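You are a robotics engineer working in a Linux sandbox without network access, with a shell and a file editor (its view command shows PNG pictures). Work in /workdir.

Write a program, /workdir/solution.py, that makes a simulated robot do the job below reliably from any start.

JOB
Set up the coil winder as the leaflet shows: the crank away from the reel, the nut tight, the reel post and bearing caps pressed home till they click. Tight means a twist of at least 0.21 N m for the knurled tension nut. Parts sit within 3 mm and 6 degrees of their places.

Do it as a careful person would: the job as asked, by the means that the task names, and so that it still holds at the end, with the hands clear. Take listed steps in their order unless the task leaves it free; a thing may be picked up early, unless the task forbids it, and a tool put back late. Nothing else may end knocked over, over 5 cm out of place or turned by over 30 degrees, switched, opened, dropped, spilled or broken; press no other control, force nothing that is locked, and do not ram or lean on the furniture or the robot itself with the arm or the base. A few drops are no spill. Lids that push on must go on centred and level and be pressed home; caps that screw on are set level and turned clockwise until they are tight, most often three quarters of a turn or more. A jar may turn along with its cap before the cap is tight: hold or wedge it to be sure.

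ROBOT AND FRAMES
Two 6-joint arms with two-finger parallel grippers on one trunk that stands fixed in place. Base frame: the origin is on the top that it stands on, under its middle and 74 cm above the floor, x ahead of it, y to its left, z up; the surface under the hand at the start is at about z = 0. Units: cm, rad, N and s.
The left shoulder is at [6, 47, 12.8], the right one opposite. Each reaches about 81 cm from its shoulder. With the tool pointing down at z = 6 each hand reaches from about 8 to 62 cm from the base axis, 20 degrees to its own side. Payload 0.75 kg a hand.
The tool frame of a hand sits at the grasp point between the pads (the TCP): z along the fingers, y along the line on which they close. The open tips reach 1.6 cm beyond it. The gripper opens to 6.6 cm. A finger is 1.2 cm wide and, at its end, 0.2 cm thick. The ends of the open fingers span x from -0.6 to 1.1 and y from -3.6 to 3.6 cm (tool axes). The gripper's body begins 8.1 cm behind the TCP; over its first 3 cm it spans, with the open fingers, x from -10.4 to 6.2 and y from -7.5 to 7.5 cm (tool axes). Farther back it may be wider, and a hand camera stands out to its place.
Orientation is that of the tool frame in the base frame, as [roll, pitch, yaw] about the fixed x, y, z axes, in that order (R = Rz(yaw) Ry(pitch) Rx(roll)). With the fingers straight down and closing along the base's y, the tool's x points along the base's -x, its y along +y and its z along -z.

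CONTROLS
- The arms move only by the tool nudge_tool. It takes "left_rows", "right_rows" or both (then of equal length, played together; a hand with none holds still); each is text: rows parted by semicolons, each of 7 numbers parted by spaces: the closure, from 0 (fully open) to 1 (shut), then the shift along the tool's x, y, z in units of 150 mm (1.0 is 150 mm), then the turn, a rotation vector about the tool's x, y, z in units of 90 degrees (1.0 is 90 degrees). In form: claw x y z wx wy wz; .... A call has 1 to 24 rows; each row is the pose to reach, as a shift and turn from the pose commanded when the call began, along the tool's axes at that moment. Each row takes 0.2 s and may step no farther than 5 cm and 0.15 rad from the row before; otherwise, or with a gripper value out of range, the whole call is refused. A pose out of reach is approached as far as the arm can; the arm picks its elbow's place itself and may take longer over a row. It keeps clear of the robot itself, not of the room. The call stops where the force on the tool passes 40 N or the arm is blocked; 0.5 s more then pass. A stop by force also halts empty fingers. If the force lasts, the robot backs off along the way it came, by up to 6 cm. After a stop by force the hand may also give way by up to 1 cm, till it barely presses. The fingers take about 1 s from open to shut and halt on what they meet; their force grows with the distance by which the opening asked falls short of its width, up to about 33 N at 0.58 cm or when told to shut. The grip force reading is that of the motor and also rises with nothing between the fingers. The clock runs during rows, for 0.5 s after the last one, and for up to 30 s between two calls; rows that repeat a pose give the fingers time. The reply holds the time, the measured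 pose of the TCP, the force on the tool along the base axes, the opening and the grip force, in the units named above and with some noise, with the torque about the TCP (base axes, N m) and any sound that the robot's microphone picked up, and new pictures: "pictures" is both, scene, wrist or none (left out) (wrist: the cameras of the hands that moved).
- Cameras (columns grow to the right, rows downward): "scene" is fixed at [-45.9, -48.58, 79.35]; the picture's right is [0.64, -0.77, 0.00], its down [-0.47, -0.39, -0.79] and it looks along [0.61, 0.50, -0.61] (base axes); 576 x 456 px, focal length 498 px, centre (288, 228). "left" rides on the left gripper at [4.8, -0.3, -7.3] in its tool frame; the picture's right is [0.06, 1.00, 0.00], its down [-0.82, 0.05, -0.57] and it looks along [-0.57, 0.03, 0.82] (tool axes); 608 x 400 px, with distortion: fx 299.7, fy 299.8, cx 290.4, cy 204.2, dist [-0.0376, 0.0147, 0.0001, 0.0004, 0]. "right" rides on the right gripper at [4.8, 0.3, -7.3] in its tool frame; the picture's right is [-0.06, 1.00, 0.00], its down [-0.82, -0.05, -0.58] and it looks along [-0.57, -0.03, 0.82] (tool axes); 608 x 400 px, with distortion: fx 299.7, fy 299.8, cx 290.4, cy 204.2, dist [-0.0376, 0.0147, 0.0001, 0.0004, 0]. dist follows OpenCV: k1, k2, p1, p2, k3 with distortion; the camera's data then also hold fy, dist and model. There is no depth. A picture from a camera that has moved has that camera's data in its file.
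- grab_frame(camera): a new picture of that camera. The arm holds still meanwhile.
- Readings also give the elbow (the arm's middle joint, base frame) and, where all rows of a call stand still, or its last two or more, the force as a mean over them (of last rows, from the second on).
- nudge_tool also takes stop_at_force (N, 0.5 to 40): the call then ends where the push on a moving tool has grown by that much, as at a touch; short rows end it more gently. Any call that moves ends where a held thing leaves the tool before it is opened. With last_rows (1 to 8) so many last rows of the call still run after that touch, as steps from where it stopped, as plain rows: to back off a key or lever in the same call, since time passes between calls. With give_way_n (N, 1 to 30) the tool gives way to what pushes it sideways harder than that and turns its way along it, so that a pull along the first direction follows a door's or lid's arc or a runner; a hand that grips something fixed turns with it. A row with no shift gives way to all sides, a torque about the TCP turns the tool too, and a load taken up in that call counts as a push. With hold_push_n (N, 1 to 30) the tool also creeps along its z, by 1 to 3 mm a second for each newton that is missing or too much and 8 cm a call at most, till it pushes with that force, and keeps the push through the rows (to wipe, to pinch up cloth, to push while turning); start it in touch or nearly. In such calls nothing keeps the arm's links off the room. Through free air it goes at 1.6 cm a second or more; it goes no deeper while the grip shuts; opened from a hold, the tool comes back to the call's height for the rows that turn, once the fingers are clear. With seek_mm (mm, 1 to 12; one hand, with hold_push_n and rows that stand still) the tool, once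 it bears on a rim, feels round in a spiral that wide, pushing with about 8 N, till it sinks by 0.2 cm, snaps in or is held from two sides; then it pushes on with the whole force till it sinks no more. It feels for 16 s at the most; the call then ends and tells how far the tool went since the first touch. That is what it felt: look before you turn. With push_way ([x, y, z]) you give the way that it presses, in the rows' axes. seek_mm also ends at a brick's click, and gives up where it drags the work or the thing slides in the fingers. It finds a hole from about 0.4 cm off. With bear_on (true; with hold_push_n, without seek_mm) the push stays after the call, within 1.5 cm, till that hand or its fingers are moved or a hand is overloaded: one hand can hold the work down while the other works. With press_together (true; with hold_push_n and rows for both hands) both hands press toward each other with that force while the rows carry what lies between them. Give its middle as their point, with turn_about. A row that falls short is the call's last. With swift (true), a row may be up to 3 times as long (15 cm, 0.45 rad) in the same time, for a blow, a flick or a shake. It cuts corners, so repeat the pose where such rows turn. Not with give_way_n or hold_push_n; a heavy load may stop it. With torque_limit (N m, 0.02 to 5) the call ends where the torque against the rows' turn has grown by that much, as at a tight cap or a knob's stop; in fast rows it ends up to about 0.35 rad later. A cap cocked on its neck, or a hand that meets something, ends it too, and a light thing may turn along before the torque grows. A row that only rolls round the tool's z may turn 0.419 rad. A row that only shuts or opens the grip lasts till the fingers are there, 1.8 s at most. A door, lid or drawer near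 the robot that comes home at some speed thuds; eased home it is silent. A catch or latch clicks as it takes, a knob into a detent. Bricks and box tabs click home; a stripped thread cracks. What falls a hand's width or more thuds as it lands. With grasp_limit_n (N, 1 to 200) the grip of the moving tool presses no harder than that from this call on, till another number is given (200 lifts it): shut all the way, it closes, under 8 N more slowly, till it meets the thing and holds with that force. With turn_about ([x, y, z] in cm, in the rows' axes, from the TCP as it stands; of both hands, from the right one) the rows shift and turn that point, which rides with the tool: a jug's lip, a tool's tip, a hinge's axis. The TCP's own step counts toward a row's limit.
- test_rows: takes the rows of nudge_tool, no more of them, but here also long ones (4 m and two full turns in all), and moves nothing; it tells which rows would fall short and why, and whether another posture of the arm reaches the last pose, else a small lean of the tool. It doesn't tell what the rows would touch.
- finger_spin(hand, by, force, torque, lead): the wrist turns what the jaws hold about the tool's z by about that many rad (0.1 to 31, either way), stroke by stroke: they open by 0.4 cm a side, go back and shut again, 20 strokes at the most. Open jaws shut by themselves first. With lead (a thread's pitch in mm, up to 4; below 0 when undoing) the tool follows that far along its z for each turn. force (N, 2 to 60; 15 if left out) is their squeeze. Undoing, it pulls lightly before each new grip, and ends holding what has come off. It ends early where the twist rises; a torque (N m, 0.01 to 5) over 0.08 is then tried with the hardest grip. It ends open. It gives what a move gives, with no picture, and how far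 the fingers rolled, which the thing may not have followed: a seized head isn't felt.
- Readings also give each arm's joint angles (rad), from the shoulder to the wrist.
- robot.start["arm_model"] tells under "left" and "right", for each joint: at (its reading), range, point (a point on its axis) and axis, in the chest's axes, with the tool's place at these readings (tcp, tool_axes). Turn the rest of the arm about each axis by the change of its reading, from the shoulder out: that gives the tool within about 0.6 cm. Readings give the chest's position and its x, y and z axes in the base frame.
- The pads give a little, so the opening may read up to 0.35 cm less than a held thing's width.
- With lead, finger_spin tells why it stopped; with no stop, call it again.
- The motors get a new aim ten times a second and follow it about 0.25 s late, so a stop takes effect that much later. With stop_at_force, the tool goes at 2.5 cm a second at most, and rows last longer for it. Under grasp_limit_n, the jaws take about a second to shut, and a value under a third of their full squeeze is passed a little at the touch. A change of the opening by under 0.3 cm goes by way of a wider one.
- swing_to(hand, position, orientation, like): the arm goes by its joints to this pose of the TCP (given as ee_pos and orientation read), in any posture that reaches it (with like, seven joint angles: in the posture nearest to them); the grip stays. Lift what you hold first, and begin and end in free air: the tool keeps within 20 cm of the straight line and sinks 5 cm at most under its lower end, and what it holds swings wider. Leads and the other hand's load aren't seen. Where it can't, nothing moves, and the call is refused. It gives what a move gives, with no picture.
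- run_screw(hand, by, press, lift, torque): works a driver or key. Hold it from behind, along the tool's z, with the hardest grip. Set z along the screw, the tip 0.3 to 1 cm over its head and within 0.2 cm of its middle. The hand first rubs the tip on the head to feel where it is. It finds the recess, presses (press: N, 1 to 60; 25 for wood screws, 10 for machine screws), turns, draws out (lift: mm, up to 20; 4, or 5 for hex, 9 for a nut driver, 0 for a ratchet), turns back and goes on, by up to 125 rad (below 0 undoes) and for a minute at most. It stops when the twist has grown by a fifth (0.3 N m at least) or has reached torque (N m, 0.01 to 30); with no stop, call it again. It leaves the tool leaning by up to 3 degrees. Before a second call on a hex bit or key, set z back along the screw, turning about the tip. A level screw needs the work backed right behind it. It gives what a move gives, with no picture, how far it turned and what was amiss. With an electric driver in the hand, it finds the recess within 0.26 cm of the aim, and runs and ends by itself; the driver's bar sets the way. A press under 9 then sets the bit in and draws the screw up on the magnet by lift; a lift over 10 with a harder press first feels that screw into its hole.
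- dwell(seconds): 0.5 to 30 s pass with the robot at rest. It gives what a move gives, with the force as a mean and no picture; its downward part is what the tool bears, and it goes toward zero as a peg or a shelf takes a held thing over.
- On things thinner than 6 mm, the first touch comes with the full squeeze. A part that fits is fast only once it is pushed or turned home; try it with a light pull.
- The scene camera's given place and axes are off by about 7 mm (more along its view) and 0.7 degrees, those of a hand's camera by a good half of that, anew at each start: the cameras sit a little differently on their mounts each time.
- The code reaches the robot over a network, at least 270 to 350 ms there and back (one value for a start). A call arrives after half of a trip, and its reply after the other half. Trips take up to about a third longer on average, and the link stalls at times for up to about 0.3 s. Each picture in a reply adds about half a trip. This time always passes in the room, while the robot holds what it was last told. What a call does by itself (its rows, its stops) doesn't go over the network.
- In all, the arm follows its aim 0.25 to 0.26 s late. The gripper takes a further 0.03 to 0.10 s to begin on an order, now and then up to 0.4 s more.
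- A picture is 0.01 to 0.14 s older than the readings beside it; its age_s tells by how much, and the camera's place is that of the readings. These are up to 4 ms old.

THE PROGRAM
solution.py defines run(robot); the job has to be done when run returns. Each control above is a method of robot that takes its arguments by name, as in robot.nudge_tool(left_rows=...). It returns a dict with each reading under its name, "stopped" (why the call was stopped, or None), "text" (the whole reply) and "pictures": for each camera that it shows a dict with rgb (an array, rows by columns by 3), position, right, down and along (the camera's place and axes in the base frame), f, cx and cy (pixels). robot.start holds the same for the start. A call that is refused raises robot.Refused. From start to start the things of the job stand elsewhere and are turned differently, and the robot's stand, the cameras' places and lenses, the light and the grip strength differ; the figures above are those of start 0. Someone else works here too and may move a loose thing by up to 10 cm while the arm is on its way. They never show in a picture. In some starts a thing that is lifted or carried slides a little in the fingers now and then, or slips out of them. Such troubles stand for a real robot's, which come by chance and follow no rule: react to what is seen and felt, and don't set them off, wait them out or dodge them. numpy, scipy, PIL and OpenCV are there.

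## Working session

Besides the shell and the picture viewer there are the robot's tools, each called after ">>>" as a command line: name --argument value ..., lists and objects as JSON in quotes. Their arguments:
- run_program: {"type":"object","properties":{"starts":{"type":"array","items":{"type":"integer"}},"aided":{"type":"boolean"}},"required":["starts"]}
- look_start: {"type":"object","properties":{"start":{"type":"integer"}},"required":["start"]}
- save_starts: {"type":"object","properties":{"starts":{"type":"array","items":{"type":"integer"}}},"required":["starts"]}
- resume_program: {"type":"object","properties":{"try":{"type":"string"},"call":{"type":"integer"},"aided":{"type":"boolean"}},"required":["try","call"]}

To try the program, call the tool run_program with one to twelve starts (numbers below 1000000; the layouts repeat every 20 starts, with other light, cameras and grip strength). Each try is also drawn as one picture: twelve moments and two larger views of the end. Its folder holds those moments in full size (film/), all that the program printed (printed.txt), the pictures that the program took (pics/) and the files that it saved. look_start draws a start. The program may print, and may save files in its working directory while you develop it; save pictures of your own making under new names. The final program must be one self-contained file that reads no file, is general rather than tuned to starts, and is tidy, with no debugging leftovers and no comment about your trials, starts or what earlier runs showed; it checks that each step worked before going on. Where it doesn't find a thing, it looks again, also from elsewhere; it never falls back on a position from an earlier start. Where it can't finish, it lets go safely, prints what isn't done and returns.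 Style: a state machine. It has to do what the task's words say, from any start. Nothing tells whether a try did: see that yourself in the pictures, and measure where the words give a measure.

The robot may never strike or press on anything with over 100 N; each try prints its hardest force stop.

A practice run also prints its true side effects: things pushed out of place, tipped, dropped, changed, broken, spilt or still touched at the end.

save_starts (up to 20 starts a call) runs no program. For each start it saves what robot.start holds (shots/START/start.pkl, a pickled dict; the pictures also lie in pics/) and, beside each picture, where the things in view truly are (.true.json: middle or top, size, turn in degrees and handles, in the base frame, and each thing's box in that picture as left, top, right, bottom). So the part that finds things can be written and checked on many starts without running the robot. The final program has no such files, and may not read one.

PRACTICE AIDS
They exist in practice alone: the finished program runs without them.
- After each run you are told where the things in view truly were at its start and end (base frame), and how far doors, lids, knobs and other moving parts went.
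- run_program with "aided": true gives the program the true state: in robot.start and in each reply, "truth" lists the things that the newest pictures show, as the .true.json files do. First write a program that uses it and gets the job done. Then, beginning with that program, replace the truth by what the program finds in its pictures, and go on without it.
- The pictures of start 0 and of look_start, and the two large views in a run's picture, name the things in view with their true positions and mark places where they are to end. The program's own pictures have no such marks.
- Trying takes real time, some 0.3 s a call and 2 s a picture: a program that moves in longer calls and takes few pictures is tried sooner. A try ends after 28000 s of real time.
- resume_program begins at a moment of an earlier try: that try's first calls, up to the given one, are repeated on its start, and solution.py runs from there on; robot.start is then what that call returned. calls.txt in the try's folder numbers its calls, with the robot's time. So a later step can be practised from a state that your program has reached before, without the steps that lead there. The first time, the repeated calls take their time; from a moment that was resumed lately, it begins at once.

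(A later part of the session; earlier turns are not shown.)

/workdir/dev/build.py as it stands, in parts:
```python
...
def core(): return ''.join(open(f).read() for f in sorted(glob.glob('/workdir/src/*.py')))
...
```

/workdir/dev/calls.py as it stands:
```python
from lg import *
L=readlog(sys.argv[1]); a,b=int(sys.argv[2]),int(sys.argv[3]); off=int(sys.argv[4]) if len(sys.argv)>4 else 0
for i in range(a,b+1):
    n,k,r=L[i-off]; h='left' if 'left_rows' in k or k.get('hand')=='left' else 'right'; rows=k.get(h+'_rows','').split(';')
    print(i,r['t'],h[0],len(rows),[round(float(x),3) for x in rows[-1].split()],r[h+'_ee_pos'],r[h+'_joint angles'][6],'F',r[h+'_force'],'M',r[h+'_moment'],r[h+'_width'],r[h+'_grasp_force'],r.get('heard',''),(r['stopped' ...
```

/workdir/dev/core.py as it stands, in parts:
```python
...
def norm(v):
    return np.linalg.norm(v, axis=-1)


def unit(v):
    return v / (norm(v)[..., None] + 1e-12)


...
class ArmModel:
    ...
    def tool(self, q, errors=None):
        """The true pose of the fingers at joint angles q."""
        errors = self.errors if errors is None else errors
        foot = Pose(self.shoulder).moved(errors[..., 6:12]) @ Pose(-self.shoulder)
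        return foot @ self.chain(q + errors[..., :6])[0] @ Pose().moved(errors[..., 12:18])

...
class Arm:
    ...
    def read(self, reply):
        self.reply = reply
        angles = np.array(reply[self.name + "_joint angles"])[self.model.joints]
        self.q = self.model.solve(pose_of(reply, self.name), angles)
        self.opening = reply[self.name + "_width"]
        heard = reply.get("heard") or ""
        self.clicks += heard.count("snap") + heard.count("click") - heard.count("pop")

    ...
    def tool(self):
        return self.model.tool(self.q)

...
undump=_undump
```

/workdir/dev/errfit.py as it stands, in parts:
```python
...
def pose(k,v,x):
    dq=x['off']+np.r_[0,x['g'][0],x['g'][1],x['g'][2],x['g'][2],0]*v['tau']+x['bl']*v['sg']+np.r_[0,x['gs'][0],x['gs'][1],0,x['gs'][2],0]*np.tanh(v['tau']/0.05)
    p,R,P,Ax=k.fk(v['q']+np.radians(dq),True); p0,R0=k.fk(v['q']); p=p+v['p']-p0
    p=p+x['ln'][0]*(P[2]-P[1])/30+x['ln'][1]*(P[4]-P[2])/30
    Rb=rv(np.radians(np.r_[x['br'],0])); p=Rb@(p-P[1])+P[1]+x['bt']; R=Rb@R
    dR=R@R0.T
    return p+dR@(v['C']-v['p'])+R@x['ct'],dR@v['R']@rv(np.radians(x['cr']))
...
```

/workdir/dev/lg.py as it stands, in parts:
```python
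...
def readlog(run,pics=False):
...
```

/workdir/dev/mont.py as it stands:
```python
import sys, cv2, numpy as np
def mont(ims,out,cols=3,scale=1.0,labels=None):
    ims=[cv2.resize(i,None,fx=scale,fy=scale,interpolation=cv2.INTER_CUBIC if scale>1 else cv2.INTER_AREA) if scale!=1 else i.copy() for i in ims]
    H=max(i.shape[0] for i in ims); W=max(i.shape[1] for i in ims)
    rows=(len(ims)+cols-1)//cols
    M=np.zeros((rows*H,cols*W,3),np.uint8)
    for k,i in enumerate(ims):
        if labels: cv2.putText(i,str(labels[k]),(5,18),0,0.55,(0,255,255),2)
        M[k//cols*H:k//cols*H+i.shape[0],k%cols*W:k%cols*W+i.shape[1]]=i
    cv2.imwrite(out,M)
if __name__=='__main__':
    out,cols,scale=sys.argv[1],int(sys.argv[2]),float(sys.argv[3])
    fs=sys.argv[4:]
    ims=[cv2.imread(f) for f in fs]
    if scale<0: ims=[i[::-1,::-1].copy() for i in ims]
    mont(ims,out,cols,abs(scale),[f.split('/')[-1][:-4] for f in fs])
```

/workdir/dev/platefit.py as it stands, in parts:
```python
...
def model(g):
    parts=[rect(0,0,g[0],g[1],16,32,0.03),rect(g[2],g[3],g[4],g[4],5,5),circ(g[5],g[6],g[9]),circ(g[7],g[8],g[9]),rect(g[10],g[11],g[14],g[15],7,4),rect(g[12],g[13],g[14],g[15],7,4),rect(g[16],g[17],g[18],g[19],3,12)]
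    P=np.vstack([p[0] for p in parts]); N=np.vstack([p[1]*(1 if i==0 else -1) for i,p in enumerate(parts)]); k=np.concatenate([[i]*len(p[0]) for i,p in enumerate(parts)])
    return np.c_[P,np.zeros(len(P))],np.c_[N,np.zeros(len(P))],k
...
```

View /workdir/v/sheet.png

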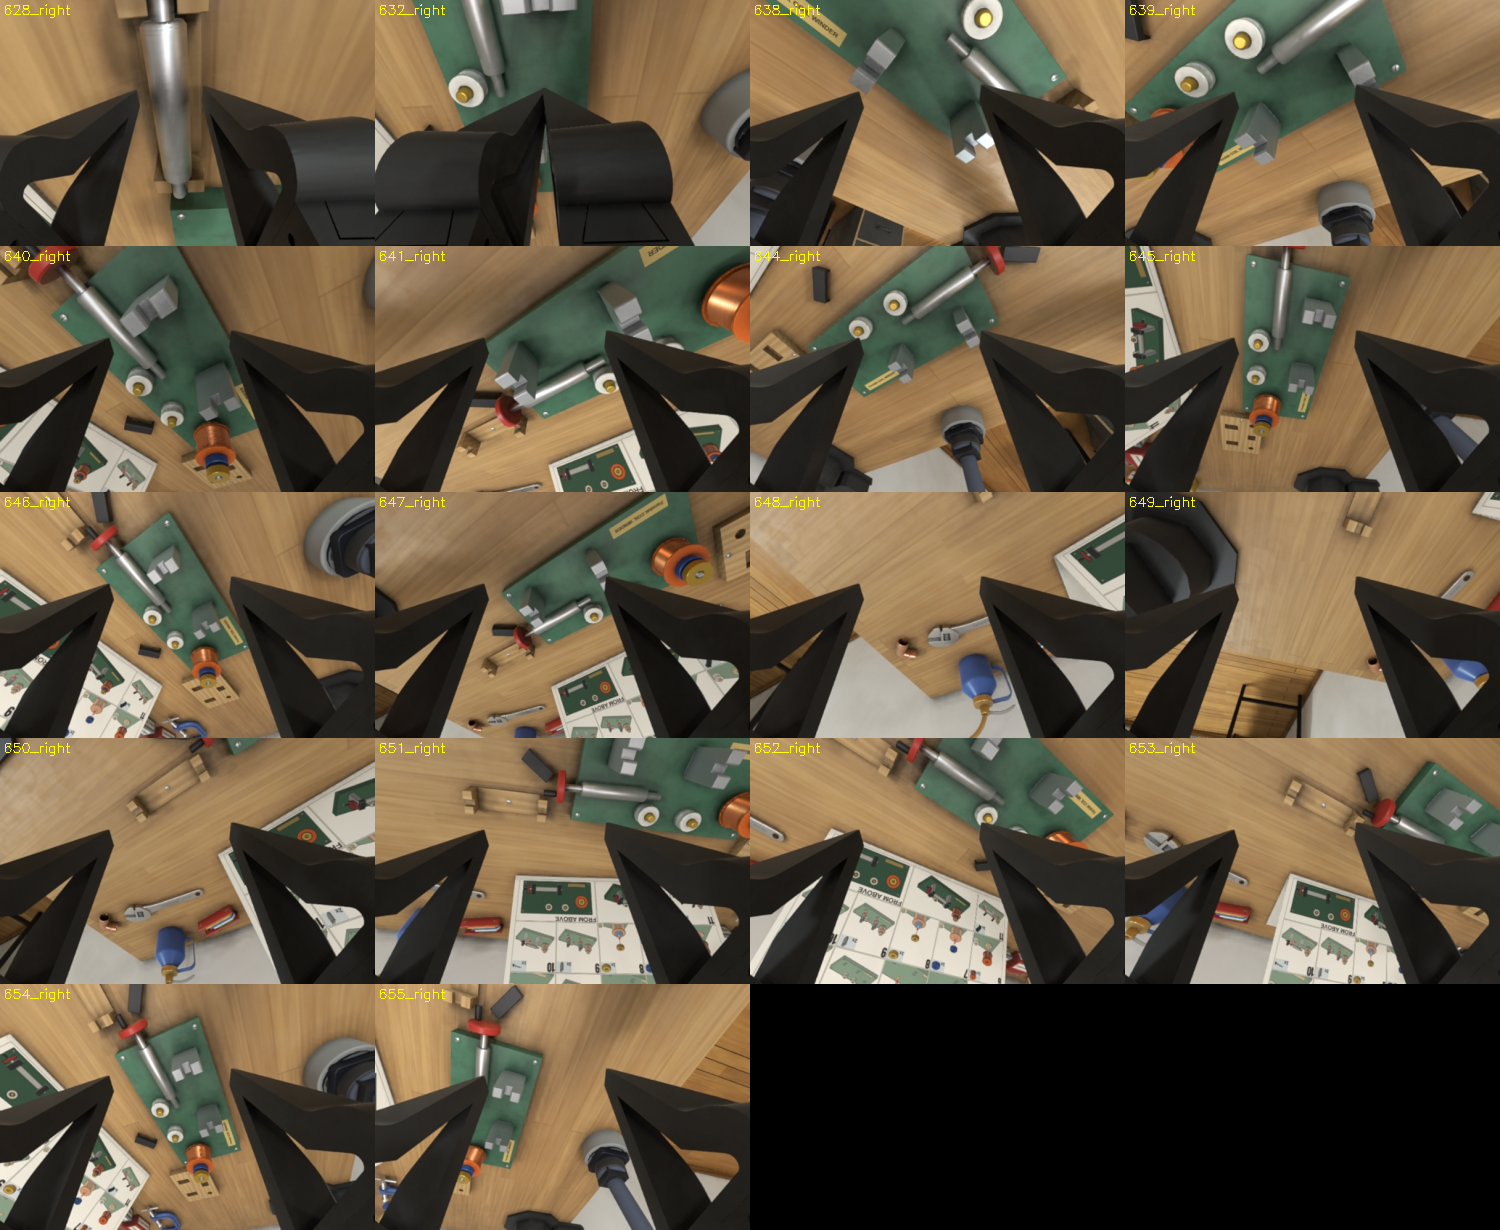

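```bash
cd /workdir && ./py dev/calls.py 033_start102 125 129 | cut -c1-150; ./py dev/calls.py 033_start102 139 145 | cut -c1-150; ./n 033_start102 222 240 "has " | cut -c1-140; ./py dev/calls.py 033_start102 231 237 | cut -c1-150
```

```text
125 298.0 l 24 [0.0, -1.584, 0.006, 0.614, -0.113, 0.082, -1.704] [12.8, -7.83, 4.94] 1.529 F [-2.0, 17.9, -0.6] M [0.06, 0.12, -0.01] 6.61 0.0  
126 299.7 l 2 [0.273, 0.0, 0.0, 0.0, 0.0, 0.0, 0.0] [12.82, -7.92, 4.91] 1.529 F [-1.8, 10.7, 1.0] M [-0.18, -0.01, 0.03] 4.8 0.1  
127 301.1 l 3 [0.273, -0.024, -0.018, -0.037, 0.0, 0.001, 0.003] [13.1, -8.1, 5.47] 1.517 F [-2.9, 21.6, -2.0] M [-0.28, 0.01, 0.04] 4.8 0.0  
128 302.1 l 1 [0.273, 0.015, 0.013, 0.112, -0.003, -0.001, 0.0] [13.07, -8.01, 4.0] 1.517 F [1.2, -6.5, 3.7] M [0.25, 0.11, -0.01] 4.8 0.2  
129 303.9 l 5 [0.273, 0.024, -0.007, -0.351, 0.015, 0.0, 0.006] [12.96, -7.96, 7.35] 1.518 F [0.1, -0.6, -6.0] M [-0.26, -0.12, 0.0] 4.8 0.1  
139 349.6 l 2 [0.273, 0.0, 0.0, 0.0, 0.0, 0.0, 0.0] [12.94, -7.79, 5.03] 1.028 F [-1.1, 4.7, 1.2] M [0.32, 0.14, -0.02] 4.78 0.1  
140 351.0 l 3 [0.273, -0.022, -0.024, -0.037, -0.002, 0.002, 0.004] [13.04, -8.34, 5.46] 1.028 F [-3.5, 21.6, -1.8] M [-0.36, 0.01, 0.01] 4.78 0.1  
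141 352.0 l 1 [0.273, 0.018, 0.009, 0.12, -0.006, 0.002, 0.003] [13.02, -8.1, 4.0] 1.023 F [1.5, -5.0, 4.8] M [0.25, 0.15, -0.01] 4.78 0.1  
142 353.1 l 1 [0.273, 0.014, -0.011, 0.084, 0.001, 0.001, 0.002] [12.57, -8.24, 2.83] 1.023 F [-0.4, 1.5, 3.2] M [0.34, -0.08, -0.01] 4.78 0.2  
143 354.1 l 1 [0.273, 0.002, -0.012, -0.039, 0.012, -0.007, 0.001] [12.55, -8.17, 2.17] 1.023 F [3.8, -19.6, -0.7] M [0.27, 0.14, 0.0] 4.78 0.1  
144 355.3 l 1 [0.273, 0.003, 0.008, 0.066, -0.008, 0.003, 0.0] [12.5, -8.03, 1.46] 1.021 F [-0.1, -4.4, -0.4] M [-0.34, 0.07, 0.07] 4.78 0.1  
145 357.1 l 5 [0.273, 0.015, -0.021, -0.348, 0.013, -0.006, 0.006] [12.45, -8.14, 5.48] 1.019 F [0.0, -2.4, -6.3] M [-0.32, -0.13, 0.01] 4.8 0.1  
231 546s examined guide roller 0.67 guide roller 0.78 [14.85 -7. 1.]
231 546s == plan guide roller left 1.90 3.20 4.80 lean 0.00 0.00 True [31.44 4.57 2.4]
233 558s look 0.67 97 [-0.82 0.12 -0.02 0. -0. -0.] T[1.34 -2.14 0.05] y-103.0 t0
236 563s lose guide roller [14.77 -6.99 0.99]
236 563s SETBACK pick the fingers did not get round the guide roller
231 546.4 r 15 [0.0, -0.133, 0.194, 0.028, 0.088, 0.011, 0.996] [12.3, -6.46, 7.51] 1.712 F [-0.4, -10.4, -0.8] M [0.19, 0.11, 0.01] 6.54 0.1  
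232 552.9 r 16 [0.0, -1.755, -2.082, -1.003, 0.037, 0.041, -0.157] [30.59, -42.27, 23.74] 0.171 F [8.2, 1.4, 3.9] M [-0.08, -0.26, 0.0] 6.54 0.1  
233 558.5 l 24 [0.0, 0.984, -3.082, 1.475, -0.041, 0.025, -0.143] [15.63, -5.85, 4.83] 1.606 F [-3.2, 16.4, 0.5] M [-0.22, -0.02, 0.0] 6.57 0.0  
234 560.2 l 2 [0.273, 0.0, 0.0, 0.0, 0.0, 0.0, 0.0] [15.64, -5.86, 4.83] 1.609 F [-2.2, 12.7, 0.5] M [-0.01, -0.04, -0.05] 4.78 0.0  
235 561.6 l 3 [0.273, -0.032, -0.02, -0.038, -0.003, 0.0, 0.004] [16.17, -6.07, 5.43] 1.602 F [-4.2, 17.1, -1.9] M [-0.3, -0.08, 0.01] 4.78 0.1  
236 562.7 l 1 [0.273, 0.011, 0.012, 0.118, -0.007, -0.002, 0.004] [16.19, -5.98, 4.1] 1.597 F [0.4, -2.4, 3.8] M [0.3, 0.15, 0.02] 4.78 0.1  
237 564.5 l 5 [0.273, 0.026, -0.004, -0.372, 0.019, 0.002, 0.005] [16.06, -6.07, 7.5] 1.597 F [0.4, -3.3, -7.1] M [-0.32, -0.11, 0.01] 4.78 0.2  
```

```bash
cd /workdir && cat > dev/t.py <<'EOF'
from lg import *
rows=[]
for d in sorted(glob.glob('/workdir/runs/03[3]*')+glob.glob('/workdir/runs/029*')):
    run=os.path.basename(d); L=readlog(run)
    for f in sorted(glob.glob(d+'/ck/*_pick.pkl')):
        j=core.undump(f,None); n=int(os.path.basename(f)[:4]); m=j.move; a=m.arm; tool=m.part.pose@m.hold
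        i=n+2
        while True:
            a.read(L[i][2])
            if len(L[i+1][1].get(a.name+'_rows','').split(';'))==1 and L[i+2][1].get(a.name+'_rows') and norm(a.tool.p-tool.p-3.5*Z)<1.0: break
            i+=1
            if i>n+6: break
        E=[]
        w=unit((tool.p-a.model.shoulder)*[1,1,0]); B=np.array([w,np.cross(Z,w),Z])
        for k,h in enumerate((3.5,2.2,1,.5,.2,0)):
            a.read(L[i+k][2]); E.append(B@(a.tool.p-tool.p-h*Z)*10)
        st=norm(tool.p-20*tool.R[:,2]-a.model.shoulder)
        rows.append((run,n,m.part.kind.name,st,np.array(E)))
E=np.array([r[4] for r in rows]); S=np.array([r[3] for r in rows])
for lo,hi in((0,30),(30,40),(40,50),(50,54),(54,60)):
    k=(S>lo)&(S<=hi); print(lo,hi,k.sum(),np.median(norm(E[k]),0).round(1),np.percentile(norm(E[k]),90,axis=0).round(1))
for r in rows:
    if r[3]>53.5: print(r[0][4:],r[1],r[2][-6:],round(r[3],1),' '.join(','.join(f'{x:.0f}' for x in e) for e in r[4]))
EOF
./py dev/t.py
```

```text
0 30 126 [1.6 1.4 0.9 0.8 0.7 0.7] [2.8 2.3 1.5 1.3 1.1 1.3]
30 40 102 [1.6 1.5 1.  0.8 0.8 0.9] [3.1 2.6 1.6 1.3 1.4 1.5]
40 50 60 [1.9 1.9 1.2 0.9 0.8 1.1] [3.8 3.2 2.1 1.3 1.6 1.7]
50 54 26 [2.2 2.4 1.2 0.9 1.1 1. ] [7.3 5.7 3.1 1.8 2.7 1.8]
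54 60 23 [2.4 2.8 3.1 1.4 1.3 1.2] [ 7.3  6.7  4.5  3.2  4.6 30.4]
start73 519 pright 54.2 -1,0,-1 -1,1,-0 -0,-0,5 1,-0,2 0,-0,0 -1,-0,-1
start80 86 de pin 56.2 -0,-1,-1 -1,-1,-2 1,0,3 0,0,3 -0,0,1 -1,1,-2
start80 155 roller 54.3 -2,-0,2 1,0,3 -0,-1,0 -1,-0,-1 0,0,1 1,-1,1
start80 549 pright 55.7 -2,1,3 -0,1,1 -0,-1,1 0,0,0 -0,0,-2 1,-1,-1
start82 133 roller 56.8 -1,-1,-2 -0,-0,3 1,-0,3 0,-0,1 -1,-1,-1 1,0,1
start85 527 pright 55.7 -0,1,0 0,0,4 1,1,1 -0,-0,-3 -0,-0,-0 0,0,1
start87 645 ng cap 54.2 -0,1,2 2,1,2 0,1,1 -0,-1,-1 -1,-1,-0 0,-1,-1
start93 521 pright 54.2 2,2,-2 2,1,4 -0,-0,3 -0,-0,1 -0,-1,0 0,-0,1
start97 208 pright 55.3 -2,-1,-1 -0,-0,3 0,-1,1 1,-1,1 -0,-0,1 0,-0,1
start97 235 l post 55.9 0,1,-2 0,1,2 1,1,3 0,0,1 -0,-1,-1 0,-1,-0
start100 149 roller 53.8 -1,1,1 -0,-1,1 0,-0,1 -0,-1,0 -0,-0,-1 1,0,0
start100 527 pright 55.6 -1,-3,-3 -0,1,3 -0,2,2 0,2,1 0,1,1 -0,0,-0
start102 125 roller 56.8 1,7,2 1,7,1 -0,6,46 -488,233,218 -489,232,220 -489,232,222
start102 138 roller 57.0 2,7,2 -0,7,1 1,2,1 0,2,-1 -1,1,-5 -0,1,37
start102 154 roller 53.6 -0,1,-36 1,1,-22 1,0,-10 0,0,30 -186,221,70 -184,218,69
start102 233 roller 55.4 0,7,2 -1,7,2 -0,6,48 -459,230,219 -460,229,222 -460,228,224
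start102 246 roller 55.5 -0,9,-3 0,5,4 1,3,3 -0,1,1 1,0,1 -0,-0,-1
start107 635 ng cap 54.2 -1,0,2 -0,1,2 -0,-1,2 -0,-1,-1 1,1,1 0,-0,-1
start120 144 roller 53.8 0,0,-2 1,1,3 1,1,2 0,1,1 0,1,0 1,-1,-0
start120 533 pright 55.7 -0,1,2 0,0,1 0,1,1 0,1,2 -0,-0,-1 -0,-0,-2
start121 218 e disc 54.8 -0,-2,-2 2,-0,6 2,0,4 1,0,0 1,0,2 0,1,-0
start122 135 roller 56.7 -0,-0,1 0,-0,3 -0,-0,3 -0,-0,0 -1,-0,0 -0,-0,-1
start123 74 de pin 54.0 -1,0,-2 1,1,5 -1,-1,-1 0,0,2 -0,1,1 0,-1,2
start123 106 roller 53.6 -1,-1,2 1,-1,2 1,0,2 -0,-0,0 -1,-0,-0 1,-0,-0
start123 592 pright 55.4 -1,-1,3 -1,1,2 -1,-1,1 -0,-1,1 -1,-0,-1 2,0,1
start123 684 ng cap 54.0 -1,1,2 0,-1,2 1,-0,2 0,-0,1 -1,0,0 1,1,-1
start124 77 de pin 54.3 1,1,-0 1,0,2 0,-1,3 -0,-1,-0 -0,-0,-0 -0,1,0
```

```bash
cd /workdir && ls && wc -l src/* && cat src/k_job.py
```

```text
__pycache__
dev
n
nut
pics
py
runs
shots
sk
solution.py
src
start0
v
   113 src/a_geometry.py
   194 src/b_camera.py
    69 src/c_plate.py
    96 src/d1_solids.py
   109 src/d2_parts.py
   155 src/e_model.py
   199 src/f_arm.py
   145 src/g_bench.py
   187 src/h_plan.py
   202 src/i_find.py
   184 src/j_crew.py
   399 src/k_job.py
  2052 total


# -------------------------------------------------------------------------------- the state machine

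# How far a part is shifted (x, y) and its rim is turned each time that it is offered to its seat.
TAPS = [(0, 0, 0), (0, 0, 0.06), (0.05, 0.07, -0.06), (0, 0, 0), (-0.1, 0.05, -0.06), (0.03, -0.12, 0.06),
        (0.15, 0, 0), (0, 0.17, 0.1), (-0.14, -0.12, -0.1)]
NUT_TWIST, NUT_TIGHT = 0.35, 0.28
LIGHT_GRIP, HARD_GRIP = 12, 200
STROKE = np.linspace(2.7, -2.2, 7)
MOST_TRIES, MOST_PLANS = 30, 25
LOST_IN_HAND = 0.35


class Job:
    """Each state is a method that does its work, checks it, and returns the next state."""

    def __init__(self, robot):
        self.crew = Crew(robot)
        self.arms, self.bench = self.crew.arms, self.crew.bench
        self.steps, self.hints = list(LEAFLET), []
        self.move = self.seat = self.foot_seen = None
        self.tries = self.taps = self.surveys = self.nut_turns = 0

    @property
    def step(self):
        return self.steps[0]

    def count_try(self):
        self.tries += 1
        return self.tries <= MOST_TRIES

    def lift_from(self, point):
        """How far the hand must rise from a point to get a part free, which is farther out of the seat."""
        at_seat = self.move and norm((point - self.bench.pose(self.step.seat.p))[:2]) < 1.5
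        return self.step.depth + 2 if at_seat else LIFT

    def calibrate(self):
        """Finds the plate, calibrates both arms on it, and maps the bench."""
        if not self.count_try():
            return self.finish
        if self.tries > 1:
            self.arms.reverse()
        survey, sightings = [], []
        for arm in self.arms:
            arm.swing(arm.joints_for(arm.parking))
        for arm in self.arms:
            wide = self.crew.survey(arm, 0.3 * math.sin(2 * (self.tries - 1)))
            plate = self.bench.pose if sightings else search_plate(wide)
            if plate is None:
                raise Setback("the base plate was not found")
            views = self.crew.plate_views(arm, plate.p)
            find_mount(arm, views + wide)
            sightings += self.crew.locate_plate(arm, views, plate)
            note("sightings", arm.name, len(sightings), len(views), plate.p, self.bench.pose.p)  #dev
            survey += wide + views
        calibrate(self.arms, sightings)
        for view in survey:
            view.update()
        self.crew.learn_wood(survey)
        self.crew.overview = survey
        self.crew.look_for_parts(survey, BENCH_AREA)
        self.bench.clutter.carve(self.bench, survey)
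        note("plate", self.bench.pose.p, self.bench.pose.yaw / DEG, np.array([(s.arm.model.tool(s.q) @ s.arm.model.mount @ s.pose).minus(self.bench.pose) for s in sightings]).std(0) * MM)  #dev
        for p in self.bench.parts: note(" found", p.kind.name, p.likeness, p.middle, p.pose.tilt / DEG, truth(p))  #dev
        self.tries = 0
        return self.choose

    def choose(self):
        """Plans the next move toward the leaflet's next step."""
        if not self.steps or not self.count_try():
            return self.finish
        if any(part.kind is NUT and part.fitted for part in self.bench.parts) and self.step.kind is NUT:
            return self.reach_nut
        for part in self.bench.loose():
            if part.likeness < PLAIN and not part.examined and part in self.bench.parts:
                self.crew.examine(part)
        parts = [part for part in self.bench.loose() if part.kind is self.step.kind]
        if not parts or (self.bench.missing() and (self.hints or self.surveys < 2)):
            return self.search
        self.hints = []
        if self.step.kind is POST and self.foot_seen is not parts[0]:
            if not self.crew.find_foot(parts[0]):
                return self.lose(parts[0])
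            self.foot_seen = parts[0]
        self.move = self.next_move(parts)
        if not self.move:
            print(f"No way was found to take the {self.step.kind.name}; looking again.")
            self.bench.phantoms.append(parts[0])
            self.bench.leeway = min(self.bench.leeway + 0.25, 0.5)
            return self.lose(parts[0])
        self.move.part.pose = self.move.source
        self.move.arm.shunned.append((self.move.source @ self.move.hold, TRIED))
        m = self.move; note("== plan", m.part.kind.name, m.arm.name, m.cost, m.width, m.opening, "lean", 180 - (m.source @ m.hold).tilt / DEG, 180 - (m.target @ m.hold).tilt / DEG, m.to_seat, m.target.p)  #dev
        return self.look

    def next_move(self, parts):
        """The best of the planned moves that the hand can get to, or None."""
        for _ in range(MOST_PLANS):
            move = cheapest(plan(self.bench, self.arms, part, self.step) for part in parts)
            if not move or self.crew.attainable(move.arm, move.source @ move.hold, move.opening, LIFT):
                return move
        return None

    def lose(self, part):
        """Takes a part off the record, to be searched for round the place where it last was."""
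        note("lose", part.kind.name, part.middle)  #dev
        self.bench.parts.remove(part)
        self.hints = [(part.middle, 30, 20), (part.middle, 20, 11)]
        return self.choose

    def search(self):
        """Looks for missing parts, first round where they last were and then all over the bench."""
        likely = [(self.step.kind, self.bench.pose @ self.step.seat)]
        if self.hints:
            point, distance, reach = self.hints.pop()
            views = self.crew.views_round(self.bench.floor(point) + Z, distance, 25 * DEG, 4)
            self.crew.look_for_parts(views, around(point, reach), likely)
        else:
            self.surveys += 1
            turn = 0.4 * math.sin(2 * self.surveys)
            self.crew.overview = [view for arm in self.arms for view in self.crew.survey(arm, turn)]
            self.crew.look_for_parts(self.crew.overview, BENCH_AREA, likely)
        for p in self.bench.loose(): note(" has", p.kind.name, p.likeness, p.middle, p.pose.tilt / DEG, truth(p))  #dev
        return self.choose

    def look(self):
        """Locates the part from just above its grip; it or its neighbours may have been moved."""
        move, part = self.move, self.move.part
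        view = self.crew.view_before(move.arm, part, part.pose @ move.hold, move.opening)
        score, fit = best_fit(self.bench, part, [view], 0.5, (10, 5, 2, 2), floor_sigma(part), 0.2)
        note("look", score, fit.count, fit.pose.minus(part.pose) * MM, truth(Part(part.kind, fit.pose))); show("look " + part.kind.name, view, (part.kind.solid, fit.pose))  #dev
        if score < DOUBTFUL:
            return self.lose(part)
        before, neighbours = part.corners, self.bench.loose()
        part.pose = fit.pose
        self.crew.forget_gone([view])
        self.hints = [(other.middle, 24, 14) for other in neighbours if other not in self.bench.parts]
        if norm(part.corners - before).max() > 0.6:
            self.foot_seen = None
            return self.choose
        return self.choose if self.hints else self.pick

    def pick(self):
        """Puts the fingers round the part, sees that it is still between them, grips it and lifts it."""
        move, part, arm = self.move, self.move.part, self.move.arm
        tool = part.pose @ move.hold
        arm.grip(move.opening)
        self.crew.travel(arm, arm.joints_for(tool + (LIFT - 0.5) * Z), rest=2)
        for height in (2.2, 1.0, 0.5, 0.2, 0):
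            arm.learn()
            arm.line(tool + height * Z, picture=not height)
            if norm(arm.tool.p - tool.p - height * Z) > 0.45 + 0.1 * height:
                self.lose(part)
                raise Setback(f"the fingers did not get round the {part.kind.name}")
        score, _ = best_fit(self.bench, part, [arm.look()], 0, (8, 3, 2), floor_sigma(part) * [0.1, 0.1, 1, 1, 1, 0.1])
        note("between", score, truth(part))  #dev
        if score < ABSENT:
            arm.rise(LIFT)
            return self.lose(part)
        arm.grip(move.width + 0.4)
        arm.grip(0)
        note("closed", arm.opening, arm.reply[arm.name + "_grasp_force"], arm.tool.minus(tool) * MM)  #dev
        if not arm.grips(move.width):
            self.lose(part)
            raise Setback(f"the fingers did not close on the {part.kind.name}")
        planned = move.hold.inv()
        arm.held = arm.gripped = planned.moved((arm.tool.inv() @ part.pose).minus(planned) * [1, 0, 1, 0, 1, 0])
        arm.load = part
        arm.rise(self.lift_from(part.pose.p))
        return self.carry

    def carry(self):
        """Brings the part over its place, and sees how it sits in the fingers and where the plate is."""
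        move, part, arm = self.move, self.move.part, self.move.arm
        height = self.step.depth + 1.8 if move.to_seat else LIFT - 0.5
        view = self.crew.view_from(arm, move.target @ arm.held.inv() + height * Z)
        if arm.opening < EMPTY or (move.to_seat and not arm.grips(move.width)):
            raise Setback(f"the {part.kind.name} is not in the grip as it was")
        part.pose = view.tool @ arm.gripped
        note("expected", truth(part), "lean", 180 - view.tool.tilt / DEG, view.tool.R[:, 2], arm.opening)  #dev
        expected, fit = view.tool @ arm.held, in_hand(part, view, 0.12 if self.taps % 3 == 1 else 0.22)
        if move.to_seat and fit.support < LOST_IN_HAND:
            raise Setback(f"the {part.kind.name} cannot be made out in the grip")
        part.pose, arm.held = fit.pose, view.tool.inv() @ fit.pose
        if norm(part.pose.p - expected.p) > 0.5 and self.count_try():
            return self.carry
        arm.learn()
        if not move.to_seat:
            return self.set_down
        plate = fit_shape(PLATE, self.bench.pose, [view], [0.1, 0.1, 0.002, 1e-4, 1e-4, 1e-3], (6, 3, 2),
                          self.bench.hider(None))
        self.seat = plate.pose @ self.bench.pose.inv() @ move.target if plate.support > 0.7 else move.target
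        note("plate", plate.support, plate.count, self.seat.minus(move.target) * MM)  #dev
        return self.insert

    def set_down(self):
        move, arm = self.move, self.move.arm
        tool = move.target @ arm.held.inv()
        arm.settle(tool, (1.2, 0.7))
        arm.sink(tool, 2)
        self.release()
        self.foot_seen = None
        return self.choose

    def release(self):
        move, arm = self.move, self.move.arm
        arm.press(0)
        arm.grip(min(move.width + 0.8, FULL_OPENING))
        arm.load, move.part.pose = None, move.target
        arm.rise(max(LIFT, self.step.depth + 2 if move.to_seat else 0) - 0.2)

    def insert(self):
        """Offers the part to its seat and lets it slide down; where it meets the rim, it is offered anew."""
        part, arm, depth = self.move.part, self.move.arm, self.step.depth
        x, y, turn = TAPS[self.taps % len(TAPS)]
        yaw = turn / norm((part.corners - part.pose.p)[:, :2]).max()
        tool = self.seat.moved(np.array([x, y, 0, 0, 0, yaw])) @ arm.held.inv()
        self.taps, arm.clicks = self.taps + 1, 0
        last_offer = self.taps % 3 == 0
        arm.settle(tool + (depth + 0.25) * Z)
        note("settled", arm.tool.minus(tool + (depth + 0.25) * Z) * MM)  #dev
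        height = arm.sink(tool, 3, depth - 2.2)
        for force in (3, 5, 7):
            note("sunk", height, arm.tool.minus(tool) * MM, arm.reply[arm.name + "_force"], arm.clicks)  #dev
            on_rim = height > depth - 0.12
            if height < 0.25 or arm.clicks > 0 or (on_rim and (force > 3 or not last_offer)):
                break
            arm.wiggle(force, 0.08 + 0.012 * force)
            height = arm.sink(tool, force, depth - 2.2)
        if height < min(0.75, depth - 0.4) or arm.clicks > 0:
            return self.press
        arm.press(0)
        arm.rise(max(depth + 1.5 - height, 1))
        if last_offer:
            arm.shunned.append((tool, 2 * TRIED))
            raise Setback(f"the {part.kind.name} did not go into its seat")
        return self.carry

    def press(self):
        """Presses the part home, till it clicks if it is one that does."""
        arm = self.move.arm
        arm.press(7)
        for force in (11, 15, 19, 24) if self.step.clicks else ():
            note("pressed", (arm.tool @ arm.held).minus(self.seat) * MM, arm.reply[arm.name + "_force"], arm.clicks)  #dev
            if arm.clicks > 0:
                break
            arm.wiggle(force, 0.08)
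        note("pressed", (arm.tool @ arm.held).minus(self.seat) * MM, arm.reply[arm.name + "_force"], arm.clicks)  #dev
        self.release()
        return self.check

    def check(self):
        """Looks whether the part sits in its seat."""
        move, part, arm = self.move, self.move.part, self.move.arm
        views = [self.crew.view_before(arm, part, move.target @ move.hold, arm.opening_asked)]
        for more in (True, False):
            score, fit = best_fit(self.bench, part, views, 0, (10, 5, 2, 2), [0.03, 0.03, 0.5, 0.02, 0.02, 0.02])
            miss = norm(fit.pose(part.kind.solid.middle) - part.middle)
            note("check", score, fit.count, fit.pose.minus(part.pose) * MM, truth(part)); show("check " + part.kind.name, views[-1], (part.kind.solid, fit.pose))  #dev
            if score > DOUBTFUL and miss < 0.28:
                break
            if not more:
                return self.lose(part)
            views += self.crew.views_round(part.middle, 13 + part.kind.solid.radius, 45 * DEG, 2)
        if self.step.clicks and arm.clicks < 1:
            raise Setback(f"the {part.kind.name} did not click home")
        part.fitted = True
        return self.reach_nut if part.kind is NUT else self.advance

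    def nut_grips(self, turns):
        """The joint angles with which the hand grips the nut, at turns about the post."""
        nut, arm = self.move.part, self.move.arm
        way = nut.pose.p - arm.model.shoulder
        axes = rot((math.atan2(way[1], way[0]) + np.array(turns))[..., None] * Z) @ TOOL_DOWN
        return arm.joints_for(Pose(nut.pose.p + NUT.pinches[0][0] * Z - axes @ PAD, axes))

    def reach_nut(self):
        arm = self.move.arm
        above = arm.model.tool(self.nut_grips(STROKE[0])) + 3 * Z
        self.crew.park(but=arm)
        self.crew.travel(arm, arm.joints_for(above), opening=self.move.width + 1.4)
        return self.run_nut

    def holds_nut(self):
        nut, arm = self.move.part, self.move.arm
        return arm.grips(self.move.width) and norm((arm.tool(PAD) - nut.pose.p)[:2]) < 0.35

    def grip_nut(self, force):
        arm = self.move.arm
        arm.settle(arm.model.tool(self.nut_grips(STROKE[0])), (0.4, 0))
        arm.grip(0, grasp_limit_n=force)
        if not self.holds_nut():
            raise Setback("the fingers are not round the nut")

    def wind_back(self, turn):
        """Lets go of the nut at a turn of the hand, and goes back to the start of the stroke."""
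        arm = self.move.arm
        arm.press(0)
        arm.grip(self.move.width + 1.4, grasp_limit_n=HARD_GRIP)
        arm.follow(self.nut_grips(np.linspace(turn, STROKE[0], 2 + int(3 * (STROKE[0] - turn)))), swift=True, rest=1)

    def run_nut(self):
        """Runs the nut down by one stroke in a light grip, or till it begins to resist."""
        nut, arm = self.move.part, self.move.arm
        if self.nut_turns * NUT_PITCH > 2 * NUT_TRAVEL:
            print("The nut does not get tight.")
            return self.finish
        self.grip_nut(LIGHT_GRIP)
        for first, last in itertools.pairwise(STROKE):
            arm.follow(self.nut_grips(np.linspace(first, last, 7)[1:]))
            self.nut_turns += (first - last) / (2 * math.pi)
            nut.pose = self.move.target + min(self.nut_turns * NUT_PITCH, NUT_TRAVEL) * -Z
            note("stroke", self.nut_turns, arm.opening, (arm.q - arm.goal)[5] * 1000, arm.twist_felt, (arm.tool(PAD) - nut.pose.p) * 10, arm.reply[arm.name + "_force"])  #dev
            resists = arm.twist_felt > 0.14 or not self.holds_nut()
            if resists:
                break
        self.wind_back(last)
        return self.tighten if resists or self.nut_turns * NUT_PITCH > NUT_TRAVEL else self.run_nut

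    def tighten(self):
        """Twists the nut in the hardest grip, and feels whether it is tight."""
        arm = self.move.arm
        self.grip_nut(HARD_GRIP)
        start = arm.q[5]
        tight = arm.twist(NUT_TWIST) > NUT_TIGHT and self.holds_nut()
        arm.look(); note("twisted", tight, truth(self.move.part), (arm.tool(PAD) - self.move.part.pose.p) * 10)  #dev
        if tight:
            arm.press(12)
        self.wind_back(STROKE[0] - abs(arm.q[5] - start))
        if not tight:
            return self.run_nut
        arm.rise(3.5)
        return self.advance

    def advance(self):
        self.steps.pop(0)
        self.tries = self.taps = self.bench.leeway = 0
        for arm in self.arms:
            arm.shunned = []
        return self.choose

    def recover(self):
        """Gets the hands into free air after a setback; a part that is still held is sent to a free spot."""
        if not self.count_try():
            return self.finish
        for arm in self.arms:
            if arm.load and arm.opening < EMPTY:
                arm.load.pose = arm.tool @ arm.held
                self.lose(arm.load)
                arm.load = None
            if not arm.load and arm.opening_asked == 0:
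                arm.grip(min(max(arm.opening + 0.5, self.move.opening), FULL_OPENING), grasp_limit_n=HARD_GRIP)
            if arm.tool.p[2] < 15:
                arm.rise(self.lift_from(arm.tool(PAD)))
            if not arm.aim_known:
                self.crew.travel(arm, arm.joints_for(arm.parking))
                arm.swing(arm.goal)
        if not self.crew.overview:
            return self.calibrate
        if not (self.move and self.move.arm.load):
            return self.choose
        move = replace(self.move, to_seat=False)
        self.move = next(set_downs(self.bench, [move], move.part), replace(move, target=move.source))
        move.part.likeness, move.part.examined = 0.0, False
        return self.carry

    def finish(self):
        """Puts down what is still held and takes both hands clear."""
        for arm in self.arms:
            if arm.load:
                lowest = (arm.tool @ arm.held)(arm.load.kind.solid.corners)[:, 2].min()
                arm.load = None
                arm.sink(arm.tool + lowest * -Z, 2)
                arm.press(0)
                arm.grip(min(arm.opening + 1, FULL_OPENING))
                arm.rise(LIFT)
        self.crew.park()

    def report(self):
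        if self.steps:
            print("Not done:", ", ".join(step.kind.name for step in self.steps))
        else:
            print("The coil winder is set up.")


def run(robot):
    job = Job(robot)
    state = job.calibrate
    job, state = resume(robot, job, state)  #dev
    while state:
        checkpoint(job, state)  #dev
        try:
            state = state()
        except (Setback, ValueError, robot.Refused) as setback:
            print(f"Setback in state {state.__name__}: {setback}")
            note("SETBACK", state.__name__, setback)  #dev
            state = None if state == job.finish else job.recover
    job.report()
```

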